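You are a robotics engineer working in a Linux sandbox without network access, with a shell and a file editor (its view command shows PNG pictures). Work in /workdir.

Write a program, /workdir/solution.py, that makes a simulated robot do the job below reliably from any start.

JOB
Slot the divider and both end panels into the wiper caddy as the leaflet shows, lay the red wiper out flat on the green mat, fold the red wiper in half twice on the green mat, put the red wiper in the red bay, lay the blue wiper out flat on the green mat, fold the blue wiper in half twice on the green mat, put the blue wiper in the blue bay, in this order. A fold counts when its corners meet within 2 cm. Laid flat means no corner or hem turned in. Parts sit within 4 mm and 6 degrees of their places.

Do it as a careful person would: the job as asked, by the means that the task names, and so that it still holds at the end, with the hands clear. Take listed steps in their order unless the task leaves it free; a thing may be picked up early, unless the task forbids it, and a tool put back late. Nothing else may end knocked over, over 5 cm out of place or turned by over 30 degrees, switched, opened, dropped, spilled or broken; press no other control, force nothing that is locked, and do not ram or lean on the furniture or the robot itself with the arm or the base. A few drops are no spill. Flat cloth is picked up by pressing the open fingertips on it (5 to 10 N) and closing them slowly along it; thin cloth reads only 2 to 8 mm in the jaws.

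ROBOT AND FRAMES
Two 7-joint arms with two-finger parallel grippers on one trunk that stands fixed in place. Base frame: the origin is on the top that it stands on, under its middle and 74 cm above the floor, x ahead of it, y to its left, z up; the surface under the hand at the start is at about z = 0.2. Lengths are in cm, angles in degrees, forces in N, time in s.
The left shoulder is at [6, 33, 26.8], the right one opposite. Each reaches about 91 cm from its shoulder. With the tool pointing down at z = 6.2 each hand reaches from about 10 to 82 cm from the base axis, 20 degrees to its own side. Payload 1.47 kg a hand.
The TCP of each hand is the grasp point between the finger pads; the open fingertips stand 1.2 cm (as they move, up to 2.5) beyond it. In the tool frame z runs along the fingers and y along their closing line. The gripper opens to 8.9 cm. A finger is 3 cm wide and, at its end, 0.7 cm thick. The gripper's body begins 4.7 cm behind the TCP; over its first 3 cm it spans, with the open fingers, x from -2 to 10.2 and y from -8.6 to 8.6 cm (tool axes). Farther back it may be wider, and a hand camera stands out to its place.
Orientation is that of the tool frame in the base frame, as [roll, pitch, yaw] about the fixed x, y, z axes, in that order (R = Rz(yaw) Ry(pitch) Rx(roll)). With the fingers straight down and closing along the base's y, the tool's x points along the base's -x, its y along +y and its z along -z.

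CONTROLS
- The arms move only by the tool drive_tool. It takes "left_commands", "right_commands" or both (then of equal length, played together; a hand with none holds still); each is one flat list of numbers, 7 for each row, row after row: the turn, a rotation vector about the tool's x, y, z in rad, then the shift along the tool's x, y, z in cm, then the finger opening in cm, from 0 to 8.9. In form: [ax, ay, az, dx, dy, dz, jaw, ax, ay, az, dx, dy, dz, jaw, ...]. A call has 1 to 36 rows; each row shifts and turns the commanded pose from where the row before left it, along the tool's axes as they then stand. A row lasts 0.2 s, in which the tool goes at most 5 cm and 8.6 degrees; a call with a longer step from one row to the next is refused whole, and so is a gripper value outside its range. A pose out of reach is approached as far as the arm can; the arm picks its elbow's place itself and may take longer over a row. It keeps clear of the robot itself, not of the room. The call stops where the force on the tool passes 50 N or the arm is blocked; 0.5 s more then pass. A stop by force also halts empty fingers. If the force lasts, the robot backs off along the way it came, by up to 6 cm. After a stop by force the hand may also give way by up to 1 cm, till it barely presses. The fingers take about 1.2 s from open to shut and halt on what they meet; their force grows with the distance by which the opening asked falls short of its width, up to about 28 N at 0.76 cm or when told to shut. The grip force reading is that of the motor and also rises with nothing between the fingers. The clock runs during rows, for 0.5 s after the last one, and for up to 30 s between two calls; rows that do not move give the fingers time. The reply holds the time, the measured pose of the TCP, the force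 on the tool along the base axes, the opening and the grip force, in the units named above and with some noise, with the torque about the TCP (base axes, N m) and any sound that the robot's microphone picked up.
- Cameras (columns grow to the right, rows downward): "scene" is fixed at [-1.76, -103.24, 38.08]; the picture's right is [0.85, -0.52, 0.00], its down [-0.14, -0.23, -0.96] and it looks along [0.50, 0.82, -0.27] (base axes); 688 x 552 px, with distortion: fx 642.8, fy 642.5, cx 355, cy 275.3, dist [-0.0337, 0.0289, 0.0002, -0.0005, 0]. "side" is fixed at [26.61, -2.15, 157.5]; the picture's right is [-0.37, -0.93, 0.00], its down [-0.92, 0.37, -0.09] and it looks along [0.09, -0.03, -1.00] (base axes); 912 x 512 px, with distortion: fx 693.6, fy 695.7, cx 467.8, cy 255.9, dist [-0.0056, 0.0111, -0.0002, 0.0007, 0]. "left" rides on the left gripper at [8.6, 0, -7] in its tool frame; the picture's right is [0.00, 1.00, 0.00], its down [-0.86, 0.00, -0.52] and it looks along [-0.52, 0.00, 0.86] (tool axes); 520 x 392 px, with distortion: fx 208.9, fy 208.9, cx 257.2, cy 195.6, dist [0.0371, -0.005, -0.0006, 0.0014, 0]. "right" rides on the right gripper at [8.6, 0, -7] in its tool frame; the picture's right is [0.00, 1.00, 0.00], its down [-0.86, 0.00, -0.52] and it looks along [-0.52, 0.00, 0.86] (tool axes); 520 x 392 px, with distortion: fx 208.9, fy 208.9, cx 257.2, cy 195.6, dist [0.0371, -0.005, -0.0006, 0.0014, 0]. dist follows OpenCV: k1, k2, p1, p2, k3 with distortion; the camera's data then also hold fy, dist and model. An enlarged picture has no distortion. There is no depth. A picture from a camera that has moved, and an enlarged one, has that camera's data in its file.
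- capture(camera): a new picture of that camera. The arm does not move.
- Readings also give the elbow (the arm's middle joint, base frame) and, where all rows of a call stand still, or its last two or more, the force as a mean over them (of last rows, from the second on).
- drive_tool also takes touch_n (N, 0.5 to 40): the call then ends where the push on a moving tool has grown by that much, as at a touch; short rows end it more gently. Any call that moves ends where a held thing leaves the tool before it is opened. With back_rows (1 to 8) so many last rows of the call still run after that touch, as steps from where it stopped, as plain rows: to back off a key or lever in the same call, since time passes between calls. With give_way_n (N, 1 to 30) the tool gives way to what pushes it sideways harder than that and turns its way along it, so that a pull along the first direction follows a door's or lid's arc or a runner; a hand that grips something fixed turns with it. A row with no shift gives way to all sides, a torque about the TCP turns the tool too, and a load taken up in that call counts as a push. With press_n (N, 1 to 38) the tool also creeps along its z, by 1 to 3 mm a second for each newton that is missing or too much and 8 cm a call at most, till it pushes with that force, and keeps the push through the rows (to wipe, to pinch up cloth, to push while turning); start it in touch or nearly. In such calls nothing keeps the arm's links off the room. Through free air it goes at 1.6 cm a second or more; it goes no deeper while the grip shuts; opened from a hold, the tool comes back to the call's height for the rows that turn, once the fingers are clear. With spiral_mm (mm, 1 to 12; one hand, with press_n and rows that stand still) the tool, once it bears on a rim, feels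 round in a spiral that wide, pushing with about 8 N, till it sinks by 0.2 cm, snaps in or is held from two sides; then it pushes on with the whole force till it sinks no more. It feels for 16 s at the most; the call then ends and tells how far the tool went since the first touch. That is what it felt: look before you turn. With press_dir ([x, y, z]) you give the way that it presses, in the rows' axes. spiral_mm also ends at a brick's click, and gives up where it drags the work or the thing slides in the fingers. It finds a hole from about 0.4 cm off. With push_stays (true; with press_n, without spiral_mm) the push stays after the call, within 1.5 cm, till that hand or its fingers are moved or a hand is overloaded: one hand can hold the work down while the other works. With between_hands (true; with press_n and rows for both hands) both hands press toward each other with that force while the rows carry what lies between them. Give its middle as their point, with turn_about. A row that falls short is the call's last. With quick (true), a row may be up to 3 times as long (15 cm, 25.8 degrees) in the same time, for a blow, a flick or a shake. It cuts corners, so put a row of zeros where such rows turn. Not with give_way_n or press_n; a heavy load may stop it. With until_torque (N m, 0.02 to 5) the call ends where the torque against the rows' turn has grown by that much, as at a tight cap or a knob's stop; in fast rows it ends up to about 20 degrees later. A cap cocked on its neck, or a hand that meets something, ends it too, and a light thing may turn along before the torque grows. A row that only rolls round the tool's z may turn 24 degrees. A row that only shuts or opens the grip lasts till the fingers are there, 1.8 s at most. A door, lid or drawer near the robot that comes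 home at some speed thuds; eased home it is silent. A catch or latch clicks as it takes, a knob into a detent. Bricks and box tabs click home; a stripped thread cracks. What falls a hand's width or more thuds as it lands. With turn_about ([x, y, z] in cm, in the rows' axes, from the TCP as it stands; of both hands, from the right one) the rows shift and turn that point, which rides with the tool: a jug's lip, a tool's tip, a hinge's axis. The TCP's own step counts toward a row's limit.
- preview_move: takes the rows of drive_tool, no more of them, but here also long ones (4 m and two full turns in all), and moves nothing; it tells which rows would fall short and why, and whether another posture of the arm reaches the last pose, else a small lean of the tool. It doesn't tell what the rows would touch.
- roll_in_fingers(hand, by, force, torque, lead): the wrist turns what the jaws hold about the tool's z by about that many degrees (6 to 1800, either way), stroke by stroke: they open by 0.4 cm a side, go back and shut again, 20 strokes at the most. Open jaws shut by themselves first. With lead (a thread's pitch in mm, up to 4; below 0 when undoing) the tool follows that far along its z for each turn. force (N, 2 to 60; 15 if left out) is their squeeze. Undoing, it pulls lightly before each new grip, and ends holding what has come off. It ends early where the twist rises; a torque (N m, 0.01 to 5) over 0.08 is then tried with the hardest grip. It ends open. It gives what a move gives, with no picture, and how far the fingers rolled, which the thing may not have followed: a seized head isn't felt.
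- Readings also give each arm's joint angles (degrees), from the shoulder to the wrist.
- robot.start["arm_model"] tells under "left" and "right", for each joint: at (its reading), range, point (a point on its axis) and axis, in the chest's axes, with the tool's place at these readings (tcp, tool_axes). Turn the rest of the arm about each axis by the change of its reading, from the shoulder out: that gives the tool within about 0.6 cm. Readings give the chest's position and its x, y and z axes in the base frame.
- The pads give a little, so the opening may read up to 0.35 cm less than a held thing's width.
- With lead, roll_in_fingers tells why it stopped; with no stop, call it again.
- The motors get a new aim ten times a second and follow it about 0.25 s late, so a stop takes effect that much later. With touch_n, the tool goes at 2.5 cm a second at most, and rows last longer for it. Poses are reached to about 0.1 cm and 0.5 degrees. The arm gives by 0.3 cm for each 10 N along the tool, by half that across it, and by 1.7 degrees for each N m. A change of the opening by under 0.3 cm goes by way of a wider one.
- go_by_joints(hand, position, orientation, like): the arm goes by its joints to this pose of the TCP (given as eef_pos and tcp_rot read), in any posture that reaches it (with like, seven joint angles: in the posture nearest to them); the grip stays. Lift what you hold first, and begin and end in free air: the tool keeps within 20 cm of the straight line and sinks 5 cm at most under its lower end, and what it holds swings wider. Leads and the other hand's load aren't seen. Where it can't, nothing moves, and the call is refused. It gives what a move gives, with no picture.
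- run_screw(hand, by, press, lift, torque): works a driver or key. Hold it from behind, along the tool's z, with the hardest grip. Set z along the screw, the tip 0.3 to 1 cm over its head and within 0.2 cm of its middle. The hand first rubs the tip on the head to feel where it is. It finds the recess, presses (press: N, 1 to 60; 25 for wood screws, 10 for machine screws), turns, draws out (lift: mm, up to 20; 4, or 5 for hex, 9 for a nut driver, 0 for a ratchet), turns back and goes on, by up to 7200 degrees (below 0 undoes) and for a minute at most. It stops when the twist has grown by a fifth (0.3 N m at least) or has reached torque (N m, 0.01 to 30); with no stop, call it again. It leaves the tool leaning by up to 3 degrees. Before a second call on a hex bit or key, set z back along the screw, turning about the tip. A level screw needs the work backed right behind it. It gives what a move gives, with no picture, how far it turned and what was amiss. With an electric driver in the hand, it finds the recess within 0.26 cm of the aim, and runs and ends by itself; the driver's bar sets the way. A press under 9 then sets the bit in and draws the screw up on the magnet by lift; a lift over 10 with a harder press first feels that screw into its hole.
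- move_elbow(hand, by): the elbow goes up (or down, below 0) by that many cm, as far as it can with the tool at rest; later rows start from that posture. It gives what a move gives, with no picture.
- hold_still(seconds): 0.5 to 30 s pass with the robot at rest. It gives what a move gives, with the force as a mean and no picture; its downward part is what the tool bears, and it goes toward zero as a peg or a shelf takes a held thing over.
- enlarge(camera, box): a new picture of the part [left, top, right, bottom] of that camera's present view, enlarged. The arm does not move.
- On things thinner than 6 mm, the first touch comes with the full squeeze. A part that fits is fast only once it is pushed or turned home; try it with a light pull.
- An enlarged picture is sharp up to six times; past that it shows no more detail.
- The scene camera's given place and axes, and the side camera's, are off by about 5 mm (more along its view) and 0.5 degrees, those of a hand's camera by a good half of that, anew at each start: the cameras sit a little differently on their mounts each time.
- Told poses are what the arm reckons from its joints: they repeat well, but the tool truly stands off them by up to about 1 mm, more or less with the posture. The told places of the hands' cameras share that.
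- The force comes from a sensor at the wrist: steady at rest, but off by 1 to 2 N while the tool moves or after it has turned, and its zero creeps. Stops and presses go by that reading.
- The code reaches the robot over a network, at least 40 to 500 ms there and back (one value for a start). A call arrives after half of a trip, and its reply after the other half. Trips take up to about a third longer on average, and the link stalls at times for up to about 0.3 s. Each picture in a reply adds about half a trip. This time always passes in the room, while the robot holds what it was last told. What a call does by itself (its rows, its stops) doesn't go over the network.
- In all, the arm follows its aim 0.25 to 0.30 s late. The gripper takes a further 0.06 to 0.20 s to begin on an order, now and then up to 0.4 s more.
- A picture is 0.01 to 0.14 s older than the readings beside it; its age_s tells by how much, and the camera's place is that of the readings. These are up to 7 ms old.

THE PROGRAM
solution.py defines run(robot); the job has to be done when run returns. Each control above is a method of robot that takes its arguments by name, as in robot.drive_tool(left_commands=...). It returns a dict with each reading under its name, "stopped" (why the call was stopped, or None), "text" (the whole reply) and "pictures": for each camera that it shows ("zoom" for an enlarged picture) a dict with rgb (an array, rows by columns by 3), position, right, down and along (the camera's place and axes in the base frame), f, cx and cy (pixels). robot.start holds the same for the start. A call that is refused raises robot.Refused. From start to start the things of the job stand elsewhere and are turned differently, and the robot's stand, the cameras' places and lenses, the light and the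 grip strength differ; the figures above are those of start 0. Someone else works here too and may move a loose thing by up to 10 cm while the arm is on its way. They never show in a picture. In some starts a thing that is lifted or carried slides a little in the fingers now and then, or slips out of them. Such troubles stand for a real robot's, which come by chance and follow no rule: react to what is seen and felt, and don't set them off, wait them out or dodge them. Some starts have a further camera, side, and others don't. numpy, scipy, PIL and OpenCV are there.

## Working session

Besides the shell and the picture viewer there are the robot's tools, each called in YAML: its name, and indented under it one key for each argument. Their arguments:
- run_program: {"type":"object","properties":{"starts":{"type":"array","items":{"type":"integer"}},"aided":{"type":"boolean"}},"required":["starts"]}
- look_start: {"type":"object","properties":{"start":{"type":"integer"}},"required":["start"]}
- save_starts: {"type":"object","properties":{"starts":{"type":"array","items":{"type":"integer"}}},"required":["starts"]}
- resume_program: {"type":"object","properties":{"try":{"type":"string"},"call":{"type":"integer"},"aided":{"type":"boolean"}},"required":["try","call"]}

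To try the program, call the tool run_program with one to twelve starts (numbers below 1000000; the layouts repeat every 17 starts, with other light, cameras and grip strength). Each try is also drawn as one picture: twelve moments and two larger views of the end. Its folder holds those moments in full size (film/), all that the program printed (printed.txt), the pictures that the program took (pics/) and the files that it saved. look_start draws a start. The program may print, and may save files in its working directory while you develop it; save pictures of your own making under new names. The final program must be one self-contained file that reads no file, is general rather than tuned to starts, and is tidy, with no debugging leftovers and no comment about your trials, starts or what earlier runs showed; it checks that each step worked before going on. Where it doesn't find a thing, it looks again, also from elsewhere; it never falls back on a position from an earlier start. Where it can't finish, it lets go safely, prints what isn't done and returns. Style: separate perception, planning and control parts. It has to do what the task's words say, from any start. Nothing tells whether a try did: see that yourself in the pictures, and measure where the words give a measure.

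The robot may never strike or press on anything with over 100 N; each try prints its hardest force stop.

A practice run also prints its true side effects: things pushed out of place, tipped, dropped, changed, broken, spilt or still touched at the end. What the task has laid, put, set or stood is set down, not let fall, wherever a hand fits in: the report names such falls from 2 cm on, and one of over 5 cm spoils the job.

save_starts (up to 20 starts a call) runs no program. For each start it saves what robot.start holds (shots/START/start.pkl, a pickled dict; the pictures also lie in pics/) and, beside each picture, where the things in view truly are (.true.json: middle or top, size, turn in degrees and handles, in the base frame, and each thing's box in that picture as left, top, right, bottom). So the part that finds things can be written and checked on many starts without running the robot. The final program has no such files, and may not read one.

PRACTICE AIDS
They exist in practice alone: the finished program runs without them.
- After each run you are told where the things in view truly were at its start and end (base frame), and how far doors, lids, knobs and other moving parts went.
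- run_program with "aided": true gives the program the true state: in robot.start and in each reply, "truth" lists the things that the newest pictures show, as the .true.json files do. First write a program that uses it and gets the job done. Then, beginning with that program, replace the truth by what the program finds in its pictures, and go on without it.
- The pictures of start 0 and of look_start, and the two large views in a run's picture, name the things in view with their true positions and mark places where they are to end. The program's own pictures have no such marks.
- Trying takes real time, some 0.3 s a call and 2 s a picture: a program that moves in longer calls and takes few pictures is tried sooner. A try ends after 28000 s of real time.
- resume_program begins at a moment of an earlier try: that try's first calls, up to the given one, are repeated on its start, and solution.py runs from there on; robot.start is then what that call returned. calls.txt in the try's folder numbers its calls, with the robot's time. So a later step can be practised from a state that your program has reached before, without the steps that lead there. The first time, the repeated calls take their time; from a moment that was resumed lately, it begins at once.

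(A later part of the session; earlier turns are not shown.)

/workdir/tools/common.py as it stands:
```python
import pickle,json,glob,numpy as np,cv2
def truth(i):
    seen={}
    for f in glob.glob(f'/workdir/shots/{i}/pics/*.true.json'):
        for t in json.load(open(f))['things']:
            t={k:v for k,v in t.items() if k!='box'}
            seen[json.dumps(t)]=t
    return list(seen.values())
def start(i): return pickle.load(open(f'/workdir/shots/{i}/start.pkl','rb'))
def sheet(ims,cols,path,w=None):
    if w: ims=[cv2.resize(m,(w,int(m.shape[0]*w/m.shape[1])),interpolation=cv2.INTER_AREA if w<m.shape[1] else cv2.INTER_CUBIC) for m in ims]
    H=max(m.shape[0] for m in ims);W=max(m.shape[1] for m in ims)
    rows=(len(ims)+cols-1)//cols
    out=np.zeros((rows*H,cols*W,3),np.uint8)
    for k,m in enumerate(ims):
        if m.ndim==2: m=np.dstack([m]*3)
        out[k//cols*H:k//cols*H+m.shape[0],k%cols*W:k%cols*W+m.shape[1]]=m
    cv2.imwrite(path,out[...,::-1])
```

View /workdir/v/a.png

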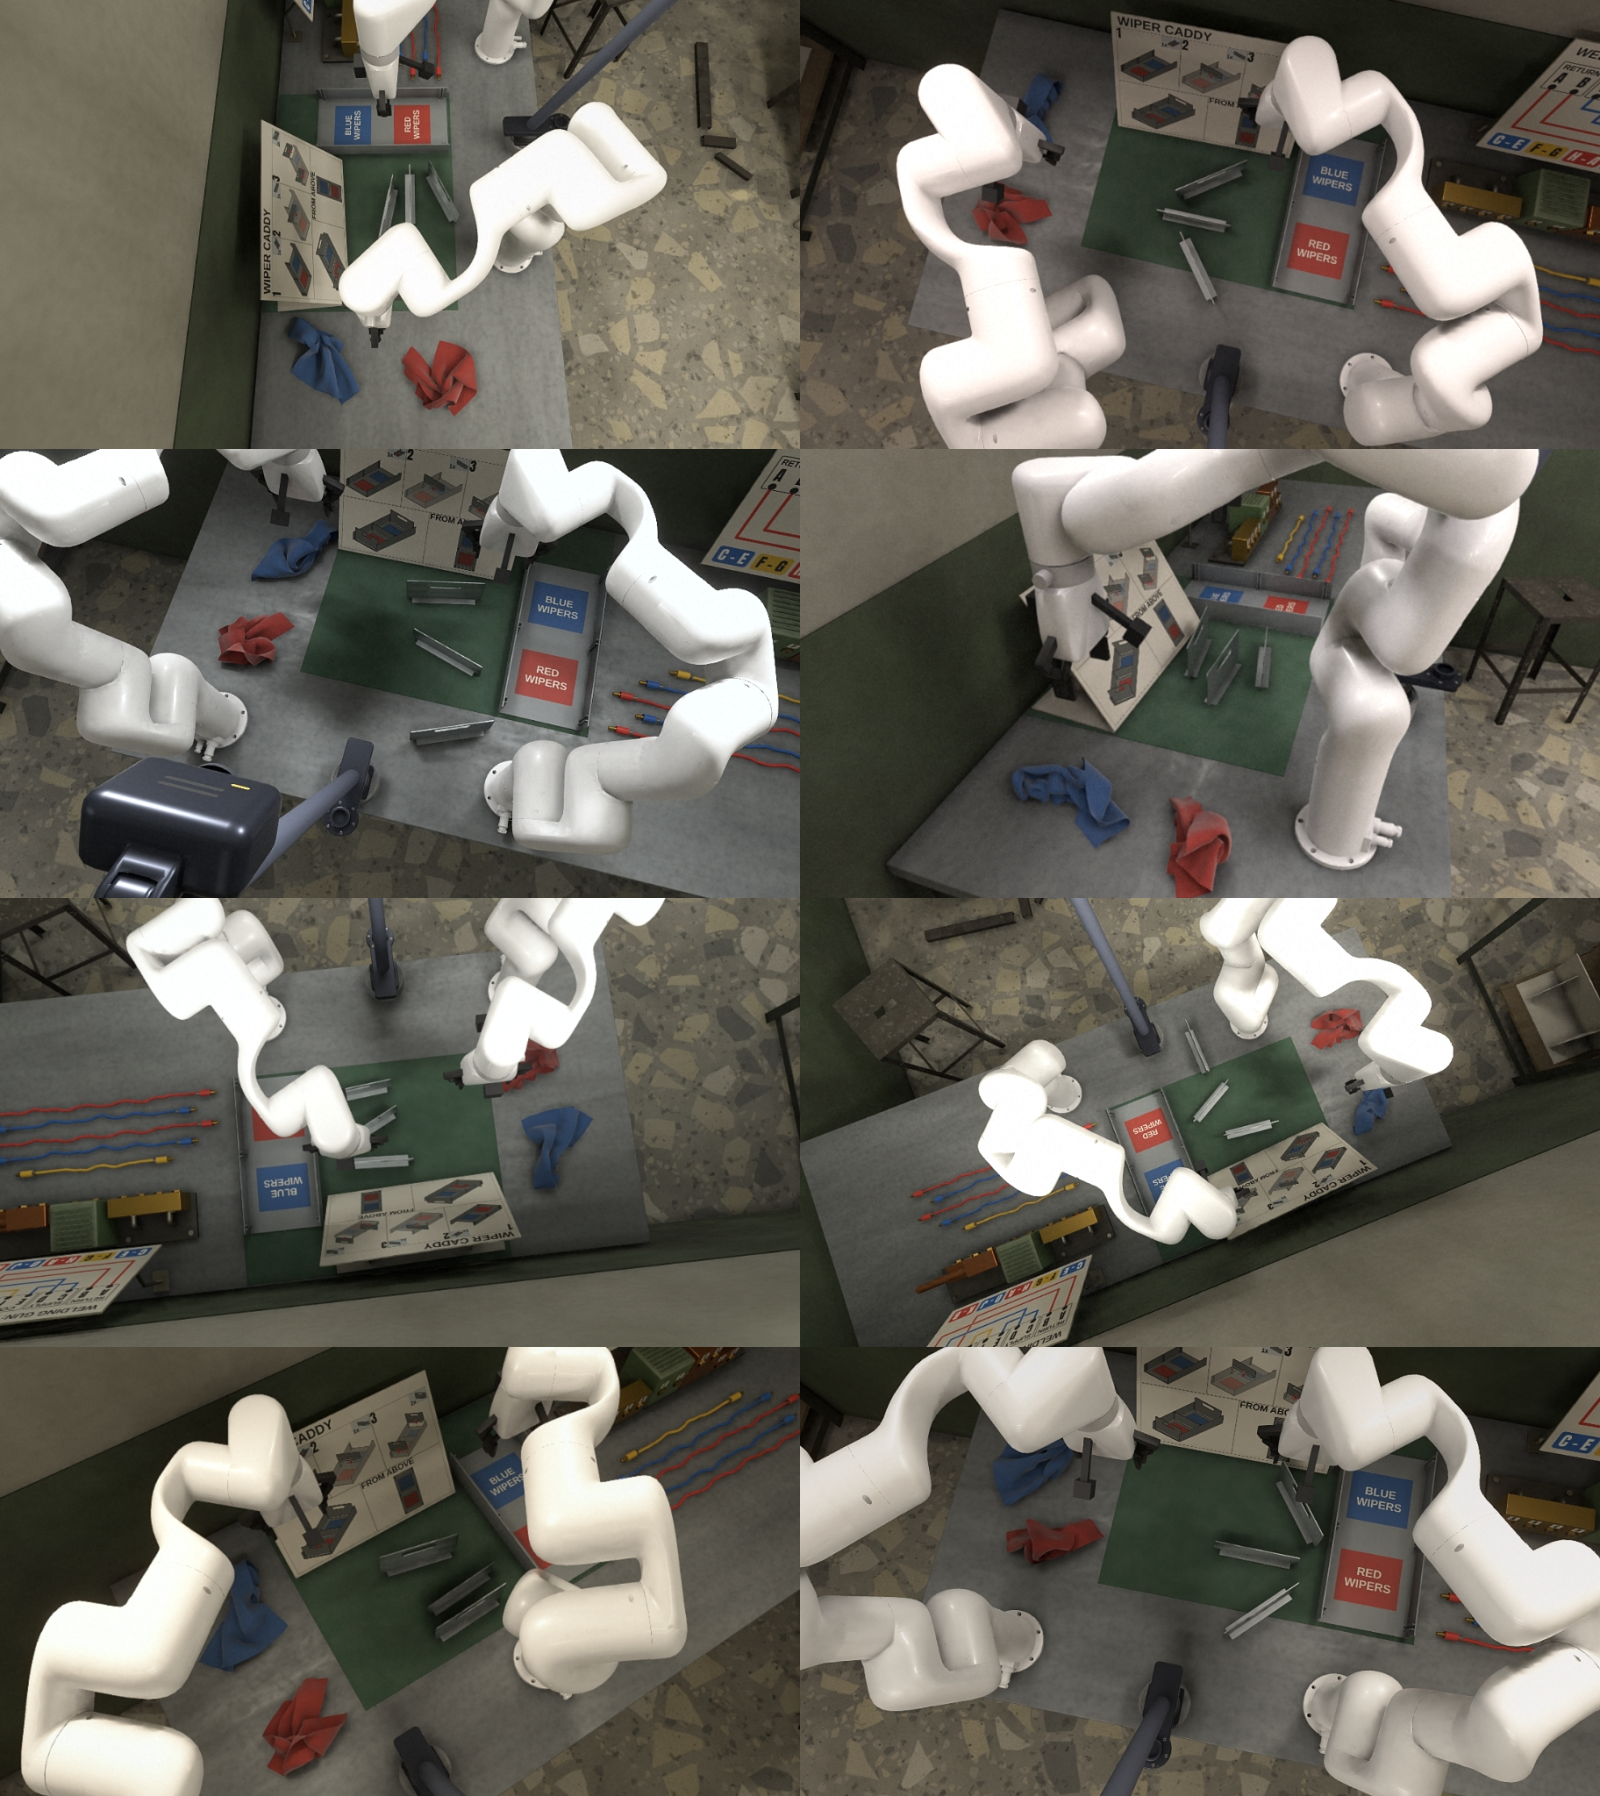

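View /workdir/v/b.png

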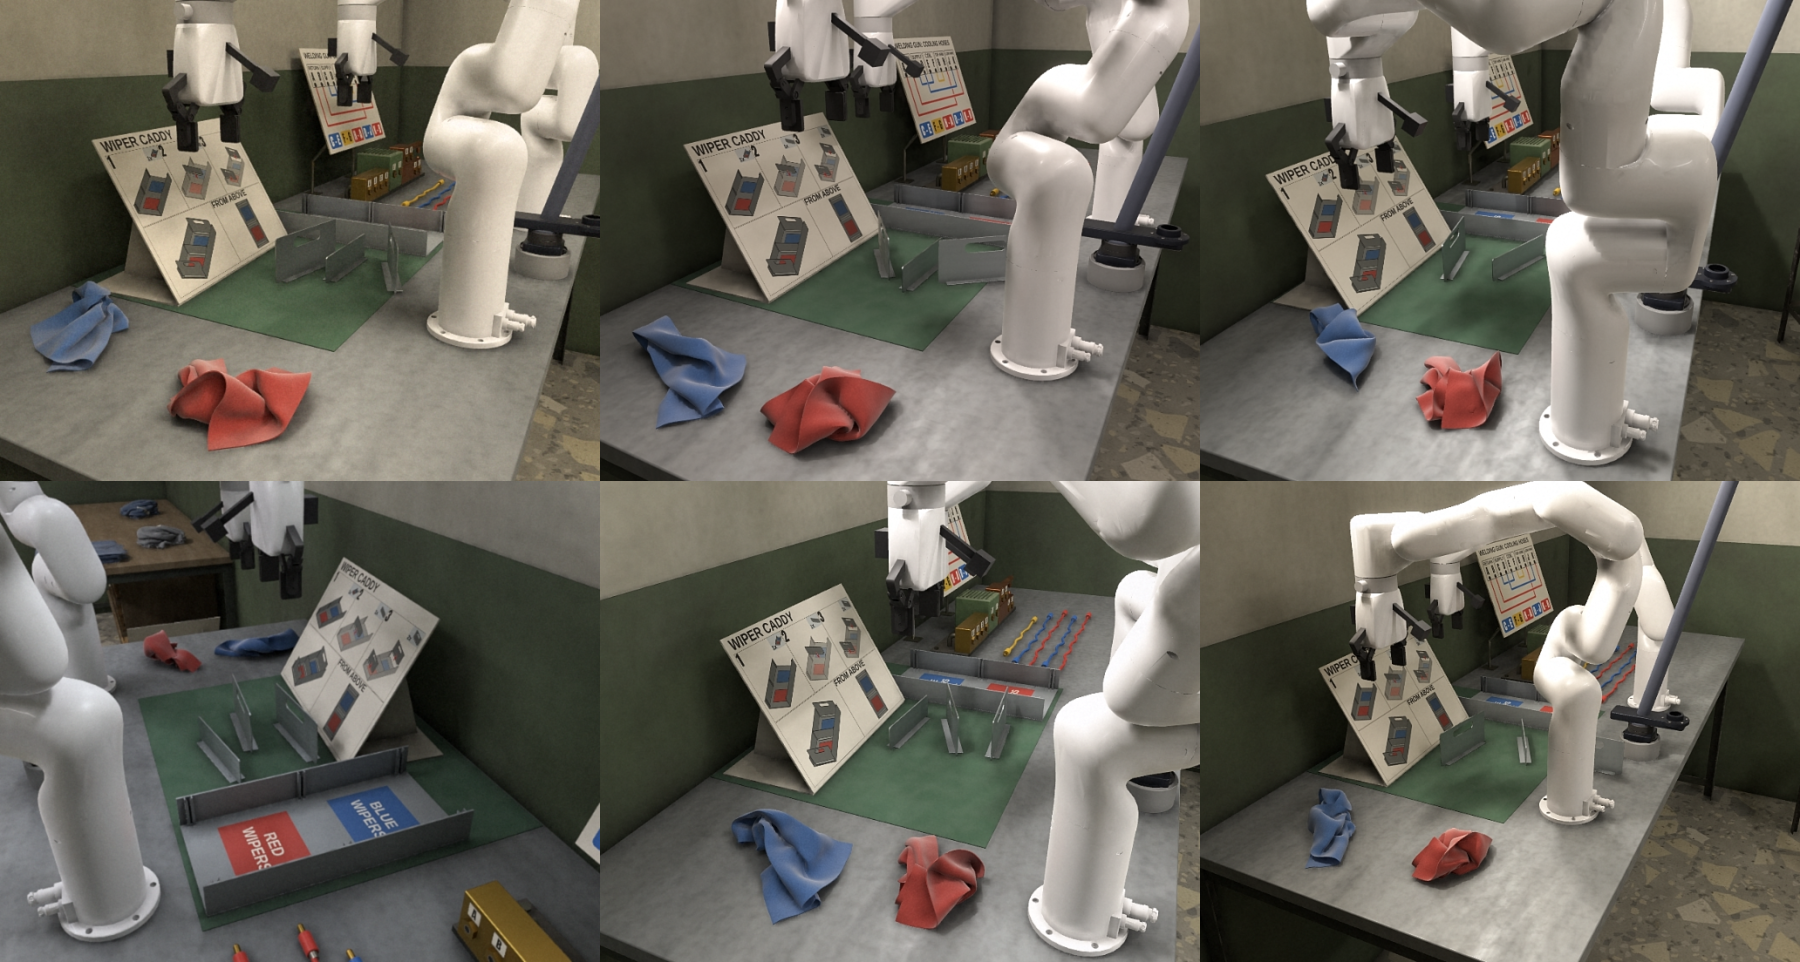

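```bash
cd /workdir; cat > solution.py <<'E'
import numpy as np, time, pickle
from scipy.spatial.transform import Rotation as Rot
def R_of(r,h): return Rot.from_euler('xyz',r[h+'_tcp_rot'],degrees=True)
def down(yaw=0,pitch=0): return Rot.from_euler('z',yaw,degrees=True)*Rot.from_euler('y',pitch,degrees=True)*Rot.from_euler('xyz',[180,0,180],degrees=True)
def rows(r,h,p,R,jaw,n):
    p0=np.array(r[h+'_eef_pos']);R0=R_of(r,h);out=[]
    rv=(R0.inv()*R).as_rotvec()/n; d=(np.array(p)-p0)/n
    for i in range(n):
        out+=list(rv)+list(R0.inv().apply(d))+[jaw]
        R0=R0*Rot.from_rotvec(rv)
    return [float(x) for x in out]
def run(robot):
    r=robot.start
    print(r.keys(), dir(robot))
    t=time.time()
    r=robot.drive_tool(left_commands=rows(r,'left',[32,27,25],down(),8.9,10),right_commands=rows(r,'right',[42,-41,25],down(0,20),8.9,10))
    print(time.time()-t,r['text'],r.keys(),r['pictures'].keys())
    t=time.time()
    r=robot.enlarge(camera='scene',box=[280,150,500,340]);print(time.time()-t,r['text'],{k:(v if k!='rgb' else v.shape) for k,v in r['pictures']['zoom'].items()})
    t=time.time()
    r=robot.capture(camera='right');print(time.time()-t,r['text'],r['pictures'].keys())
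    r=robot.enlarge(camera='right',box=[130,50,390,246]);print({k:(v if k!='rgb' else v.shape) for k,v in r['pictures']['zoom'].items()})
    r=robot.enlarge(camera='left',box=[130,0,390,196])
    r=robot.enlarge(camera='side',box=[300,80,540,250])
    r=robot.enlarge(camera='scene',box=[130,260,330,400])
    r=robot.enlarge(camera='scene',box=[200,310,400,480])
    t=time.time()
    r=robot.hold_still(seconds=2);print(time.time()-t,r['text'])
    r=robot.drive_tool(left_commands=rows(r,'left',[42,-8,28],down(0,-15),8.9,12))
    r=robot.capture(camera='left')
    r=robot.enlarge(camera='left',box=[130,100,390,296])
    print(robot.preview_move(left_commands=rows(r,'left',[42,-60,10],down(0,0),8.9,1)))
E
```

```text
(no output)
```

run_program:
  starts: [0]
  aided: true

```text
start 0: the program crashed; ended at 10 s after 12 calls; force stops 0; side effects: none; picture: runs/002_start0/film.png
truly, at the start (base frame, cm): caddy end panel middle [24.2, -4.3, 4.5], turned -141.0 degrees; caddy divider middle [24.1, -22.2, 2.7], turned 8.0 degrees; caddy end panel middle [41.3, -18.9, 4.5], turned -111.0 degrees; red wiper middle [25.8, 26.7, 1.8], its own corners [[33.6, 17.7, 0.1], [29.2, 27.1, 0.1], [24.3, 36.8, 0.1], [23.5, 18.6, 0.6]], 24% lying open; green mat top [47.3, -19.0, 0.2], turned 90.0 degrees; red bay top [32.6, -41.0, 0.6], turned 90.0 degrees; blue wiper middle [53.6, 26.9, 1.7], its own corners [[60.3, 21.1, 0.1], [55.9, 27.6, 0.1], [44.2, 37.1, 0.1], [54.5, 22.0, 2.5]], 24% lying open; blue bay top [50.4, -41.0, 0.6], turned 90.0 degrees; wiper caddy leaflet middle [61.0, -8.4, 13.5], turned -91.0 degrees; wiper caddy middle [41.5, -41.0, 3.0], turned -90.0 degrees
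truly, at the end (base frame, cm): caddy end panel middle [24.2, -4.3, 4.5], turned -141.0 degrees; caddy divider middle [24.1, -22.2, 2.7], turned 8.0 degrees; caddy end panel middle [41.3, -18.9, 4.5], turned -111.0 degrees; red wiper middle [25.8, 26.7, 1.8], its own corners [[33.6, 17.7, 0.1], [29.2, 27.1, 0.1], [24.3, 36.8, 0.1], [23.5, 18.6, 0.6]], 24% lying open; green mat top [47.3, -19.0, 0.2], turned 90.0 degrees; red bay top [32.6, -41.0, 0.6], turned 90.0 degrees; blue wiper middle [53.6, 26.9, 1.7], its own corners [[60.3, 21.1, 0.1], [55.9, 27.6, 0.1], [44.2, 37.1, 0.1], [54.5, 22.0, 2.5]], 24% lying open; blue bay top [50.4, -41.0, 0.6], turned 90.0 degrees; wiper caddy middle [41.5, -41.0, 3.0], turned -90.0 degrees; wiper caddy leaflet middle [61.0, -8.4, 13.5], turned -91.0 degrees; red hose plug middle [32.2, -58.6, 0.8], turned 0.0 degrees; blue hose plug middle [36.2, -64.1, 0.8], turned 0.0 degrees; red hose plug middle [24.2, -58.6, 0.8], turned 0.0 degrees; blue hose plug middle [28.2, -64.1, 0.8], turned 0.0 degrees; yellow hose plug middle [40.2, -70.6, 0.8], turned 0.0 degrees
0.0, 0.0, 1.0]] dict_keys(['stopped', 'text', 't', 'left_eef_pos', 'left_tcp_rot', 'left_force', 'left_moment', 'left_opening', 'left_grip_force', 'left_joint angles', 'left_elbow', 'right_eef_pos', 'right_tcp_rot', 'right_force', 'right_moment', 'right_opening', 'right_grip_force', 'right_joint angles', 'right_elbow', "left joints allow a turn about the tool's z of", "right joints allow a turn about the tool's z of", 'chest position', 'chest axes', 'truth', 'pictures']) dict_keys([])
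1.3261256217956543 2.87 times; it has an f, cx and cy of its own {'position': array([  -1.76, -103.24,   38.08]), 'right': array([ 0.8538, -0.5206,  0.    ]), 'down': array([-0.1384, -0.227 , -0.964 ]), 'along': array([ 0.5019,  0.8231, -0.2658]), 'f': 1847.4, 'cx': 242.8, 'cy': 361.3, 'age_s': 0.081, 'rgb': (548, 688, 3)}
0.7721891403198242 taken dict_keys(['right'])
{'position': array([ 36.24, -40.99,  34.59]), 'right': array([ 9.0e-04,  1.0e+00, -1.5e-03]), 'down': array([ 9.810e-01, -6.000e-04,  1.942e-01]), 'along': array([ 0.1942, -0.0016, -0.981 ]), 'f': 423.0, 'cx': 255.1, 'cy': 289.7, 'age_s': 0.048, 'rgb': (392, 520, 3)}
3.15165638923645 t: 6.0
left_eef_pos: [31.98, 26.98, 25.05]
left_tcp_rot: [-180.0, 0.0, -180.0]
left_force: [0.0, 0.4, -0.1]
left_mean force: [0.18, 0.21, -0.13]
left_moment: [-0.05, 0.0, 0.0]
left_opening: 8.88
left_grip_force: 0.1
left_joint angles: [39.5, -45.9, -20.5, 148.4, -15.1, 76.0, -151.3]
left_elbow: [-6.38, 45.6, 50.71]
right_eef_pos: [41.98, -41.04, 25.06]
right_tcp_rot: [-179.9, -19.9, 179.8]
right_force: [0.1, 0.0, -0.1]
right_mean force: [-0.02, -0.1, -0.1]
right_moment: [-0.03, 0.01, -0.01]
right_opening: 8.88
right_grip_force: 0.0
right_joint angles: [73.2, -19.5, -75.0, 115.0, -18.0, 91.2, -174.4]
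right_elbow: [8.39, -42.61, 54.91]
chest position: [-0.01, 0.02, 26.8]
chest axes: [[1.0, 0.0, 0.0], [0.0, 1.0, 0.0], [0.0, 0.0, 1.0]]
Traceback (most recent call last):
  File "solution.py", line 32, in run
    print(robot.preview_move(left_commands=rows(r,'left',[42,-60,10],down(0,0),8.9,1)))
                                           ~~~~^^^^^^^^^^^^^^^^^^^^^^^^^^^^^^^^^^^^^^
  File "solution.py", line 6, in rows
    p0=np.array(r[h+'_eef_pos']);R0=R_of(r,h);out=[]
                ~^^^^^^^^^^^^^^
KeyError: 'left_eef_pos'
```

```bash
cd /workdir; ls; ls -R tries 2>/dev/null | head -50
```

```text
pics
runs
shots
solution.py
start0
tools
v
```

```bash
cd /workdir; ls -R runs | head -60; cat runs/002_start0/calls.txt | cut -c1-200; head -c 3000 runs/002_start0/printed.txt
```

```text
runs:
002_start0

runs/002_start0:
calls.txt
film
film.png
pics
printed.txt
solution.py

runs/002_start0/film:
00_0s.png
01_0s.png
02_0s.png
03_6s.png
04_6s.png
05_6s.png
06_6s.png
07_6s.png
08_6s.png
09_10s.png
10_10s.png
11_10s.png

runs/002_start0/pics:
000_left.json
000_left.png
000_right.json
000_right.png
000_scene.json
000_scene.png
000_side.json
000_side.png
002_zoom.json
002_zoom.png
003_right.json
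003_right.png
004_zoom.json
004_zoom.png
005_zoom.json
005_zoom.png
006_zoom.json
006_zoom.png
007_zoom.json
007_zoom.png
008_zoom.json
008_zoom.png
012_left.json
012_left.png
013_zoom.json
013_zoom.png
1 2.6 s drive_tool
2 2.7 s enlarge
3 2.8 s capture
4 2.9 s enlarge
5 3.0 s enlarge
6 3.1 s enlarge
7 3.2 s enlarge
8 3.4 s enlarge
9 6.0 s hold_still
10 9.7 s drive_tool
11 9.8 s capture
12 9.9 s enlarge
dict_keys(['stopped', 'text', 't', 'left_eef_pos', 'left_tcp_rot', 'left_force', 'left_moment', 'left_opening', 'left_grip_force', 'left_joint angles', 'left_elbow', 'right_eef_pos', 'right_tcp_rot', 'right_force', 'right_moment', 'right_opening', 'right_grip_force', 'right_joint angles', 'right_elbow', 'chest position', 'chest axes', 'truth', 'pictures', 'arm_model']) ['Refused', '__class__', '__delattr__', '__dict__', '__dir__', '__doc__', '__eq__', '__firstlineno__', '__format__', '__ge__', '__getattr__', '__getattribute__', '__getstate__', '__gt__', '__hash__', '__init__', '__init_subclass__', '__le__', '__lt__', '__module__', '__ne__', '__new__', '__reduce__', '__reduce_ex__', '__repr__', '__setattr__', '__sizeof__', '__static_attributes__', '__str__', '__subclasshook__', '__weakref__', '_answer', '_n', 'start']
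3.219050168991089 t: 2.6
left_eef_pos: [31.97, 26.99, 25.03]
left_tcp_rot: [-179.9, 0.0, -180.0]
left_force: [0.4, 0.2, -0.4]
left_moment: [-0.03, 0.07, 0.0]
left_opening: 8.88
left_grip_force: 0.1
left_joint angles: [39.5, -45.9, -20.6, 148.5, -15.0, 76.0, -151.4]
left_elbow: [-6.38, 45.6, 50.71]
right_eef_pos: [41.9, -41.13, 25.08]
right_tcp_rot: [-180.0, -20.0, 179.8]
right_force: [-0.2, -0.2, 0.0]
right_moment: [0.01, -0.03, -0.01]
right_opening: 8.88
right_grip_force: 0.0
right_joint angles: [73.1, -19.7, -74.9, 115.0, -18.1, 91.3, -174.4]
right_elbow: [8.41, -42.7, 54.9]
left joints allow a turn about the tool's z of: [90.0, -360.0]
right joints allow a turn about the tool's z of: [360.0, -60.0]
chest position: [-0.01, 0.02, 26.8]
chest axes: [[1.0, 0.0001, 0.0], [-0.0001, 1.0, 0.0], [0.0, 0.0, 1.0]] dict_keys(['stopped', 'text', 't', 'left_eef_pos', 'left_tcp_rot', 'left_force', 'left_moment', 'left_opening', 'left_grip_force', 'left_joint angles', 'left_elbow', 'right_eef_pos', 'right_tcp_rot', 'right_force', 'right_moment', 'right_opening', 'right_grip_force', 'right_joint angles', 'right_elbow', "left joints allow a turn about the tool's z of", "right joints allow a turn about the tool's z of", 'chest position', 'chest axes', 'truth', 'pictures']) dict_keys([])
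1.3261256217956543 2.87 times; it has an f, cx and cy of its own {'position': array([  -1.76, -103.24,   38.08]), 'right': array([ 0.8538, -0.5206,  0.    ]), 'down': array([-0.1384, -0.227 , -0.964 ]), 'along': array([ 0.5019,  0.8231, -0.2658]), 'f': 1847.4, 'cx': 242.8, 'cy': 361.3, 'age_s': 0.081, 'rgb': (548, 688, 3)}
0.7721891403198242 taken dict_keys(['right'])
{'position': array([ 36.24, -40.99,  34.59]), 'right': array([ 9.0e-04,  1.0e+00, -1.5e-03]), 'down': array([ 9.810e-01, -6.000e-04,  1.942e-01]), 'along': array([ 0.1942, -0.0016, -0.981 ]), 'f': 423.0, 'cx': 255.1, 'cy': 289.7, 'age_s': 0.048, 'rgb': (392, 520, 3)}
3.15165638923645 t: 6.0
left_eef_pos: [31.98, 26.98, 25.05]
left_tcp_rot: [-180.0, 0.0, -180.0]
left_force: [0.0, 0.4, -0.1]
left_mean force: [0.18, 0.21, -0.13]
left_moment: [-0.05, 0.0, 0.0]
left_opening: 8.88
left_grip_force: 0.1
left_jo
```

```bash
cd /workdir; python3 -c "
import sys; sys.path.insert(0,'tools')
from common import *
L=lambda n:cv2.imread('runs/002_start0/pics/'+n+'.png')[...,::-1]
sheet([L('002_zoom'),L('006_zoom'),L('007_zoom'),L('008_zoom')],2,'v/a.png',w=860)
sheet([L('003_right'),L('004_zoom'),L('005_zoom'),L('012_left'),L('013_zoom')],3,'v/b.png',w=620)
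"
```

```text
(no output)
```

View /workdir/v/a.png

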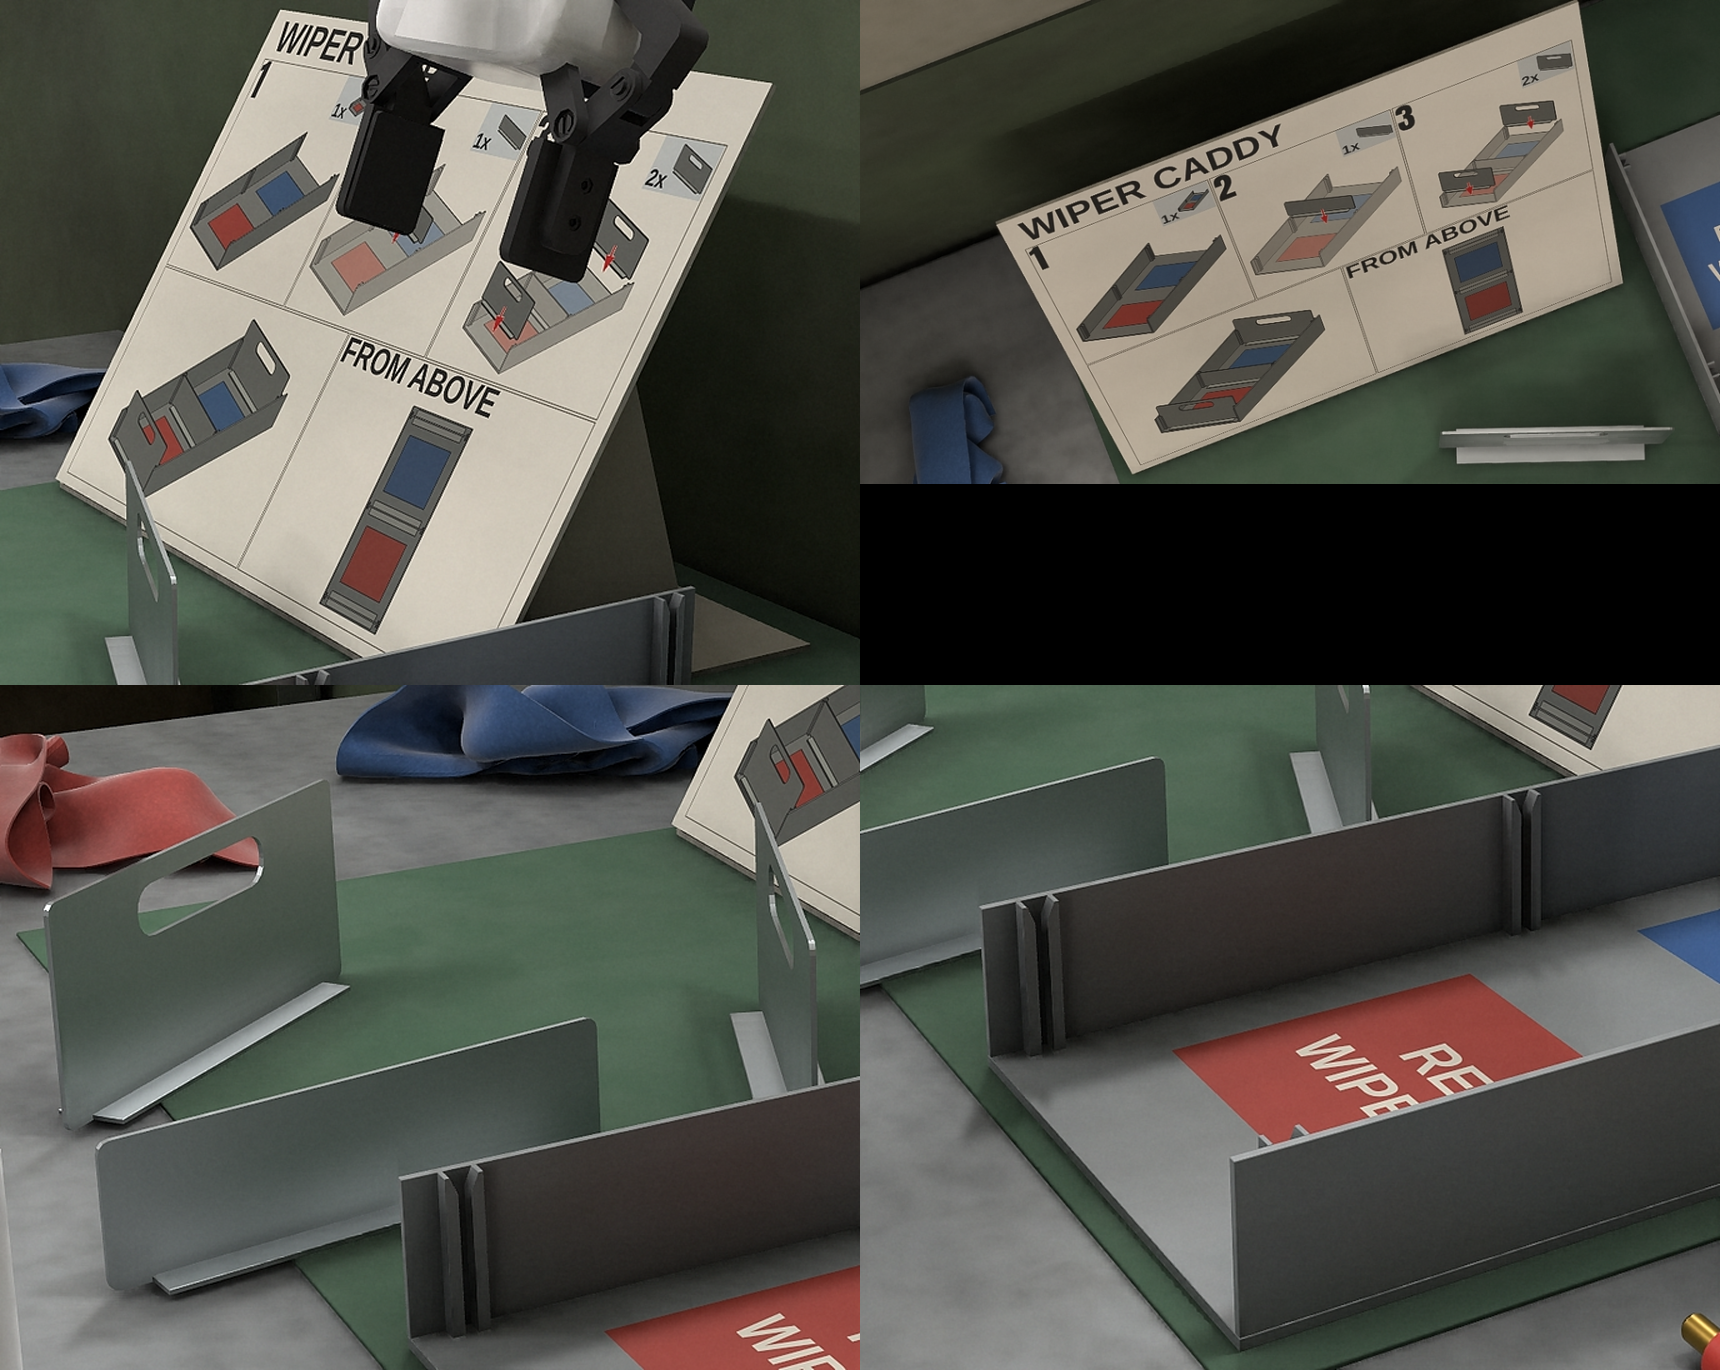

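View /workdir/v/b.png

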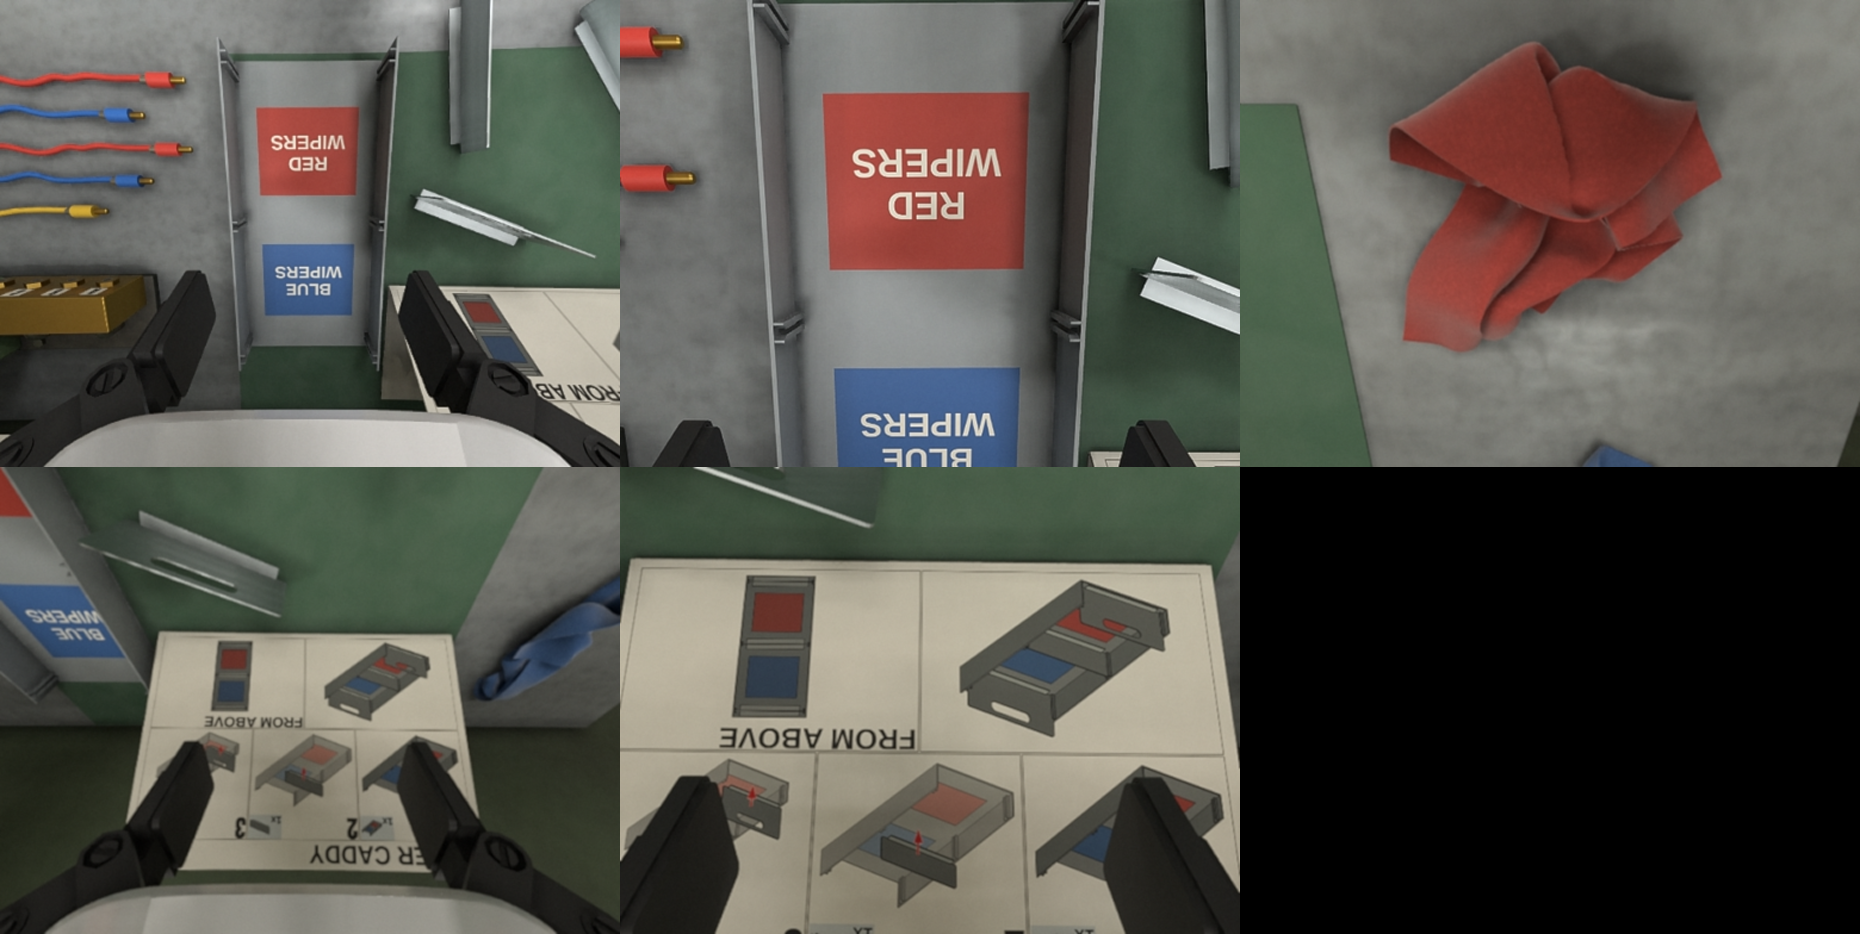

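```bash
cd /workdir; which gcc g++ cc clang; mkdir -p src exp; cat > src/x_base.py <<'E'
import numpy as np, cv2, time, pickle
from scipy.spatial.transform import Rotation as Rot
HANDS=('left','right')
DOWN=Rot.from_euler('xyz',[180,0,180],degrees=True)
def rot_of(p):
    return Rot.from_rotvec([p[4],p[5],0],degrees=True)*Rot.from_euler('z',p[3],degrees=True)*DOWN
def pose_of(pos,R,near_yaw):
    z=R.apply([0,0,1.]); ax=np.cross([0,0,-1.],z); s=np.linalg.norm(ax)
    t=ax/s*np.degrees(np.arctan2(s,-z[2])) if s>1e-9 else np.zeros(3)
    x=(Rot.from_rotvec(t,degrees=True).inv()*R*DOWN.inv()).apply([1.,0,0])
    yaw=np.degrees(np.arctan2(x[1],x[0])); yaw=near_yaw+(yaw-near_yaw+180)%360-180
    return np.array([*pos,yaw,t[0],t[1]])
def P(x,y,z,yaw=0,tx=0,ty=0,jaw=8.9): return np.array([x,y,z,yaw,tx,ty,jaw],float)
def pitched(x,y,z,yaw,pitch,jaw=8.9):
    a=np.radians(yaw); return P(x,y,z,yaw,-np.sin(a)*pitch,np.cos(a)*pitch,jaw)
def to_rows(ps):
    out=[]
    for a,b in zip(ps[:-1],ps[1:]):
        Ra=rot_of(a)
        out+=[*(Ra.inv()*rot_of(b)).as_rotvec(),*Ra.inv().apply(b[:3]-a[:3]),float(np.clip(b[6],0,8.9))]
    return [float(v) for v in out]
class Rig:
    def __init__(s,robot):
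        s.robot=robot; s.r=robot.start; s.cmd={}
        for h in HANDS:
            q7=s.r[h+'_joint angles'][6]; p=s.r[h+'_eef_pos']; sg=1 if h=='left' else -1
            az=np.degrees(np.arctan2(p[1]-33*sg,p[0]-6))
            s.cmd[h]=P(0,0,0,az+sg*(180+q7)); s.cmd[h][6]=8.9 if s.r[h+'_opening']>8.5 else (0 if s.r[h+'_opening']<.9 else s.r[h+'_opening']); s.sync(h)
    def meas(s,h): return pose_of(s.r[h+'_eef_pos'],Rot.from_euler('xyz',s.r[h+'_tcp_rot'],degrees=True),s.cmd[h][3])
    def sync(s,h): s.cmd[h][:6]=s.meas(h)
    def move(s,speed=4.5,turn=8,rows=1,**kw):
        paths={h:np.atleast_2d(kw.pop(h)) for h in HANDS if h in kw}
        seq={h:[s.cmd[h].copy()] for h in paths}
        for k in range(len(next(iter(paths.values())))):
            n=rows
            for h in paths:
                d=paths[h][k]-seq[h][-1]
                n=max(n,np.linalg.norm(d[:3])/speed,(abs(d[3])+np.linalg.norm(d[4:6]))/turn)
            n=int(np.ceil(n-1e-6))
            for h in paths:
                a=seq[h][-1]; seq[h]+=[a+(paths[h][k]-a)*(i+1)/n for i in range(n)]
        N=len(next(iter(seq.values())))-1
        for i in range(0,N,36):
            s.r=s.robot.drive_tool(**{h+'_commands':to_rows(seq[h][i:i+37]) for h in seq},**kw)
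            for h in seq:
                s.cmd[h]=seq[h][min(i+36,N)].copy()
                if s.r['stopped'] or 'press_n' in kw or np.linalg.norm(s.meas(h)[:3]-s.cmd[h][:3])>1: s.sync(h)
            extra=[l for l in s.r['text'].split('\n') if not l.startswith(('t:','left_','right_','chest','left joints','right joints'))]
            if extra: print('   !',s.r['t'],extra)
            if s.r['stopped']: break
        return s.r
    def rel(s,h,dx=0,dy=0,dz=0,jaw=None):
        p=s.cmd[h].copy(); p[:3]+=[dx,dy,dz]
        if jaw is not None: p[6]=jaw
        return p
    def show(s,tag=''):
        print(tag,'t',s.r['t'],*[f"{h[0]}:{np.round(s.meas(h),2).tolist()} F{s.r[h+'_force']} o{s.r[h+'_opening']} g{s.r[h+'_grip_force']}" for h in HANDS])
    def cap(s,c):
        r=s.robot.capture(camera=c); s.truth=r.get('truth'); return r['pictures'][c]
    def thing(s,name,cam='side'):
        s.cap(cam); T=s.truth; T=T['things'] if isinstance(T,dict) else T
        return [t for t in T if t['name']==name]
E
cat > exp/e1.py <<'E'
def run(robot):
    g=Rig(robot); print(type(robot.start['truth']))
    def pv(h,*ps):
        r=robot.preview_move(**{h+'_commands':to_rows([g.cmd[h]]+list(ps))}); print(h,ps[-1],{k:v for k,v in r.items() if k not in('truth','pictures')})
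    for x in (26,22,19,17): pv('right',P(30,-31,20,-90,jaw=2),P(x,-31,18,-90,jaw=2),P(x,-31,8,-90,jaw=2))
    pv('left',P(30,0,25,90,jaw=2),P(18.7,-31,18,90,jaw=2),P(18.7,-31,8,90,jaw=2))
    pv('left',P(30,60,25,0),P(30,60,2,0))
    pv('left',P(50,-30,25,0),P(50,-30,2,0))
    pv('left',P(41,-15,26,0))
    g.move(left=P(40,8,4,0,jaw=8.9)); g.show()
    for j in (8.9,6,4,2,0):
        g.move(left=g.rel('left',dz=.01,jaw=j),rows=5)
        g.move(left=g.rel('left',dz=-4),touch_n=3,speed=.3); g.show('touch %s'%j)
        g.move(left=g.rel('left',dz=-0.0),rows=3); g.show('  still')
        g.move(left=g.rel('left',dz=-0.3),rows=3); g.show('  -.3')
        g.move(left=g.rel('left',dz=-0.0),rows=3); g.show('  still')
        g.move(left=P(40,8,4,0,jaw=j)); g.show('  up')
E
cat src/x_base.py exp/e1.py > solution.py
```

```text
which: no gcc in (/usr/local/sbin:/usr/local/bin:/usr/sbin:/usr/bin:/sbin:/bin)
which: no g++ in (/usr/local/sbin:/usr/local/bin:/usr/sbin:/usr/bin:/sbin:/bin)
which: no cc in (/usr/local/sbin:/usr/local/bin:/usr/sbin:/usr/bin:/sbin:/bin)
which: no clang in (/usr/local/sbin:/usr/local/bin:/usr/sbin:/usr/bin:/sbin:/bin)
```

run_program:
  starts: [0]
  aided: true

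```text
start 0: the program ran to its end; ended at 45 s after 39 calls; force stops 0; side effects: none; picture: runs/003_start0/film.png
truly, at the start (base frame, cm): caddy end panel middle [24.2, -4.3, 4.5], turned -141.0 degrees; caddy divider middle [24.1, -22.2, 2.7], turned 8.0 degrees; caddy end panel middle [41.3, -18.9, 4.5], turned -111.0 degrees; red wiper middle [25.8, 26.7, 1.8], its own corners [[33.6, 17.7, 0.1], [29.2, 27.1, 0.1], [24.3, 36.8, 0.1], [23.5, 18.6, 0.6]], 24% lying open; green mat top [47.3, -19.0, 0.2], turned 90.0 degrees; red bay top [32.6, -41.0, 0.6], turned 90.0 degrees; blue wiper middle [53.6, 26.9, 1.7], its own corners [[60.3, 21.1, 0.1], [55.9, 27.6, 0.1], [44.2, 37.1, 0.1], [54.5, 22.0, 2.5]], 24% lying open; blue bay top [50.4, -41.0, 0.6], turned 90.0 degrees; wiper caddy leaflet middle [61.0, -8.4, 13.5], turned -91.0 degrees; wiper caddy middle [41.5, -41.0, 3.0], turned -90.0 degrees
truly, at the end (base frame, cm): caddy end panel middle [24.2, -4.3, 4.5], turned -141.0 degrees; caddy divider middle [24.1, -22.2, 2.7], turned 8.0 degrees; caddy end panel middle [41.3, -18.9, 4.5], turned -111.0 degrees; red wiper middle [25.8, 26.7, 1.8], its own corners [[33.6, 17.7, 0.1], [29.2, 27.1, 0.1], [24.3, 36.8, 0.1], [23.5, 18.6, 0.6]], 24% lying open; green mat top [47.3, -19.0, 0.2], turned 90.0 degrees; red bay top [32.6, -41.0, 0.6], turned 90.0 degrees; blue wiper middle [53.6, 26.9, 1.7], its own corners [[60.3, 21.1, 0.1], [55.9, 27.6, 0.1], [44.2, 37.1, 0.1], [54.5, 22.0, 2.5]], 24% lying open; blue bay top [50.4, -41.0, 0.6], turned 90.0 degrees; wiper caddy leaflet middle [61.0, -8.4, 13.5], turned -91.0 degrees; wiper caddy middle [41.5, -41.0, 3.0], turned -90.0 degrees
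25.71, 0.1, 0.0, 0.0] F[0.2, 0.0, -0.2] o8.88 g0.1
  still t 26.1 l:[39.96, 8.03, 2.62, 0.0, 0.1, 0.0] F[-0.4, -0.3, 0.4] o3.97 g0.0 r:[41.49, -20.45, 25.71, 0.1, 0.0, 0.0] F[-0.1, -0.1, -0.2] o8.88 g0.0
  -.3 t 27.2 l:[39.96, 8.0, 2.61, 0.0, 0.1, 0.0] F[-2.8, 1.5, 7.2] o4.0 g1.3 r:[41.49, -20.45, 25.72, 0.1, 0.0, 0.0] F[-0.1, -0.2, 0.1] o8.88 g0.1
  still t 28.4 l:[39.96, 8.0, 2.61, 0.0, 0.1, 0.0] F[-2.7, 1.6, 6.9] o4.0 g0.3 r:[41.49, -20.45, 25.72, 0.1, 0.0, 0.0] F[-0.1, -0.1, 0.1] o8.88 g0.1
  up t 29.2 l:[40.01, 7.99, 3.97, 0.0, 0.1, 0.0] F[0.0, -0.2, 0.2] o3.97 g0.0 r:[41.49, -20.46, 25.71, 0.1, 0.0, 0.0] F[0.1, -0.3, 0.1] o8.88 g0.0
   ! 32.6 ["stopped in row 6 (left hand): the force on the tool changed by as much as was asked; the commanded pose now lies on the row's line, as far along as the tool got"]
touch 2 t 32.6 l:[39.95, 8.02, 2.71, 0.0, 0.1, 0.0] F[-0.4, 0.5, 0.9] o1.97 g0.1 r:[41.49, -20.45, 25.71, 0.1, 0.0, 0.0] F[0.1, -0.1, 0.0] o8.88 g0.0
  still t 33.8 l:[39.96, 8.01, 2.71, 0.0, 0.1, 0.0] F[-0.2, 0.4, 0.5] o1.97 g0.0 r:[41.49, -20.45, 25.71, 0.1, 0.0, 0.0] F[0.0, -0.3, -0.1] o8.88 g0.1
  -.3 t 35.0 l:[39.96, 7.99, 2.7, 0.0, 0.1, 0.0] F[-2.8, 1.8, 7.7] o2.0 g0.7 r:[41.49, -20.45, 25.72, 0.1, 0.0, 0.0] F[0.1, 0.0, -0.2] o8.88 g0.1
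  still t 36.2 l:[39.97, 7.99, 2.7, 0.0, 0.1, 0.0] F[-2.6, 1.8, 7.4] o2.0 g0.5 r:[41.49, -20.45, 25.72, 0.1, 0.0, 0.0] F[0.1, -0.1, -0.1] o8.88 g0.1
  up t 37.0 l:[40.01, 8.03, 3.97, 0.0, 0.1, 0.0] F[0.0, -0.2, 0.4] o1.97 g0.0 r:[41.49, -20.45, 25.71, 0.1, 0.0, 0.0] F[0.2, -0.4, -0.3] o8.88 g0.0
   ! 40.9 ["stopped in row 7 (left hand): the force on the tool changed by as much as was asked; the commanded pose now lies on the row's line, as far along as the tool got"]
touch 0 t 40.9 l:[40.06, 8.02, 2.65, -0.1, -0.1, 0.1] F[-0.8, 0.4, 0.7] o0.0 g22.3 r:[41.49, -20.45, 25.72, 0.1, 0.0, 0.0] F[0.1, -0.3, -0.1] o8.88 g0.0
  still t 42.1 l:[40.08, 8.01, 2.65, -0.1, -0.2, 0.1] F[-0.3, 0.0, 0.6] o0.0 g22.5 r:[41.49, -20.45, 25.72, 0.1, 0.0, 0.0] F[-0.1, -0.2, 0.0] o8.88 g0.1
  -.3 t 43.3 l:[40.07, 8.01, 2.64, -0.1, -0.1, 0.1] F[-3.2, 2.0, 7.7] o0.0 g22.6 r:[41.49, -20.45, 25.72, 0.1, 0.0, 0.0] F[0.0, 0.1, -0.2] o8.88 g0.0
  still t 44.5 l:[40.07, 8.01, 2.64, -0.1, -0.1, 0.1] F[-3.2, 2.0, 7.6] o0.0 g21.6 r:[41.49, -20.45, 25.72, 0.1, 0.0, 0.0] F[0.1, -0.2, -0.1] o8.88 g0.0
  up t 45.2 l:[39.98, 7.96, 3.97, -0.1, -0.2, 0.1] F[0.1, -0.2, -0.4] o0.0 g22.0 r:[41.49, -20.46, 25.71, 0.1, 0.0, 0.0] F[0.0, -0.2, 0.1] o8.88 g0.0
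```

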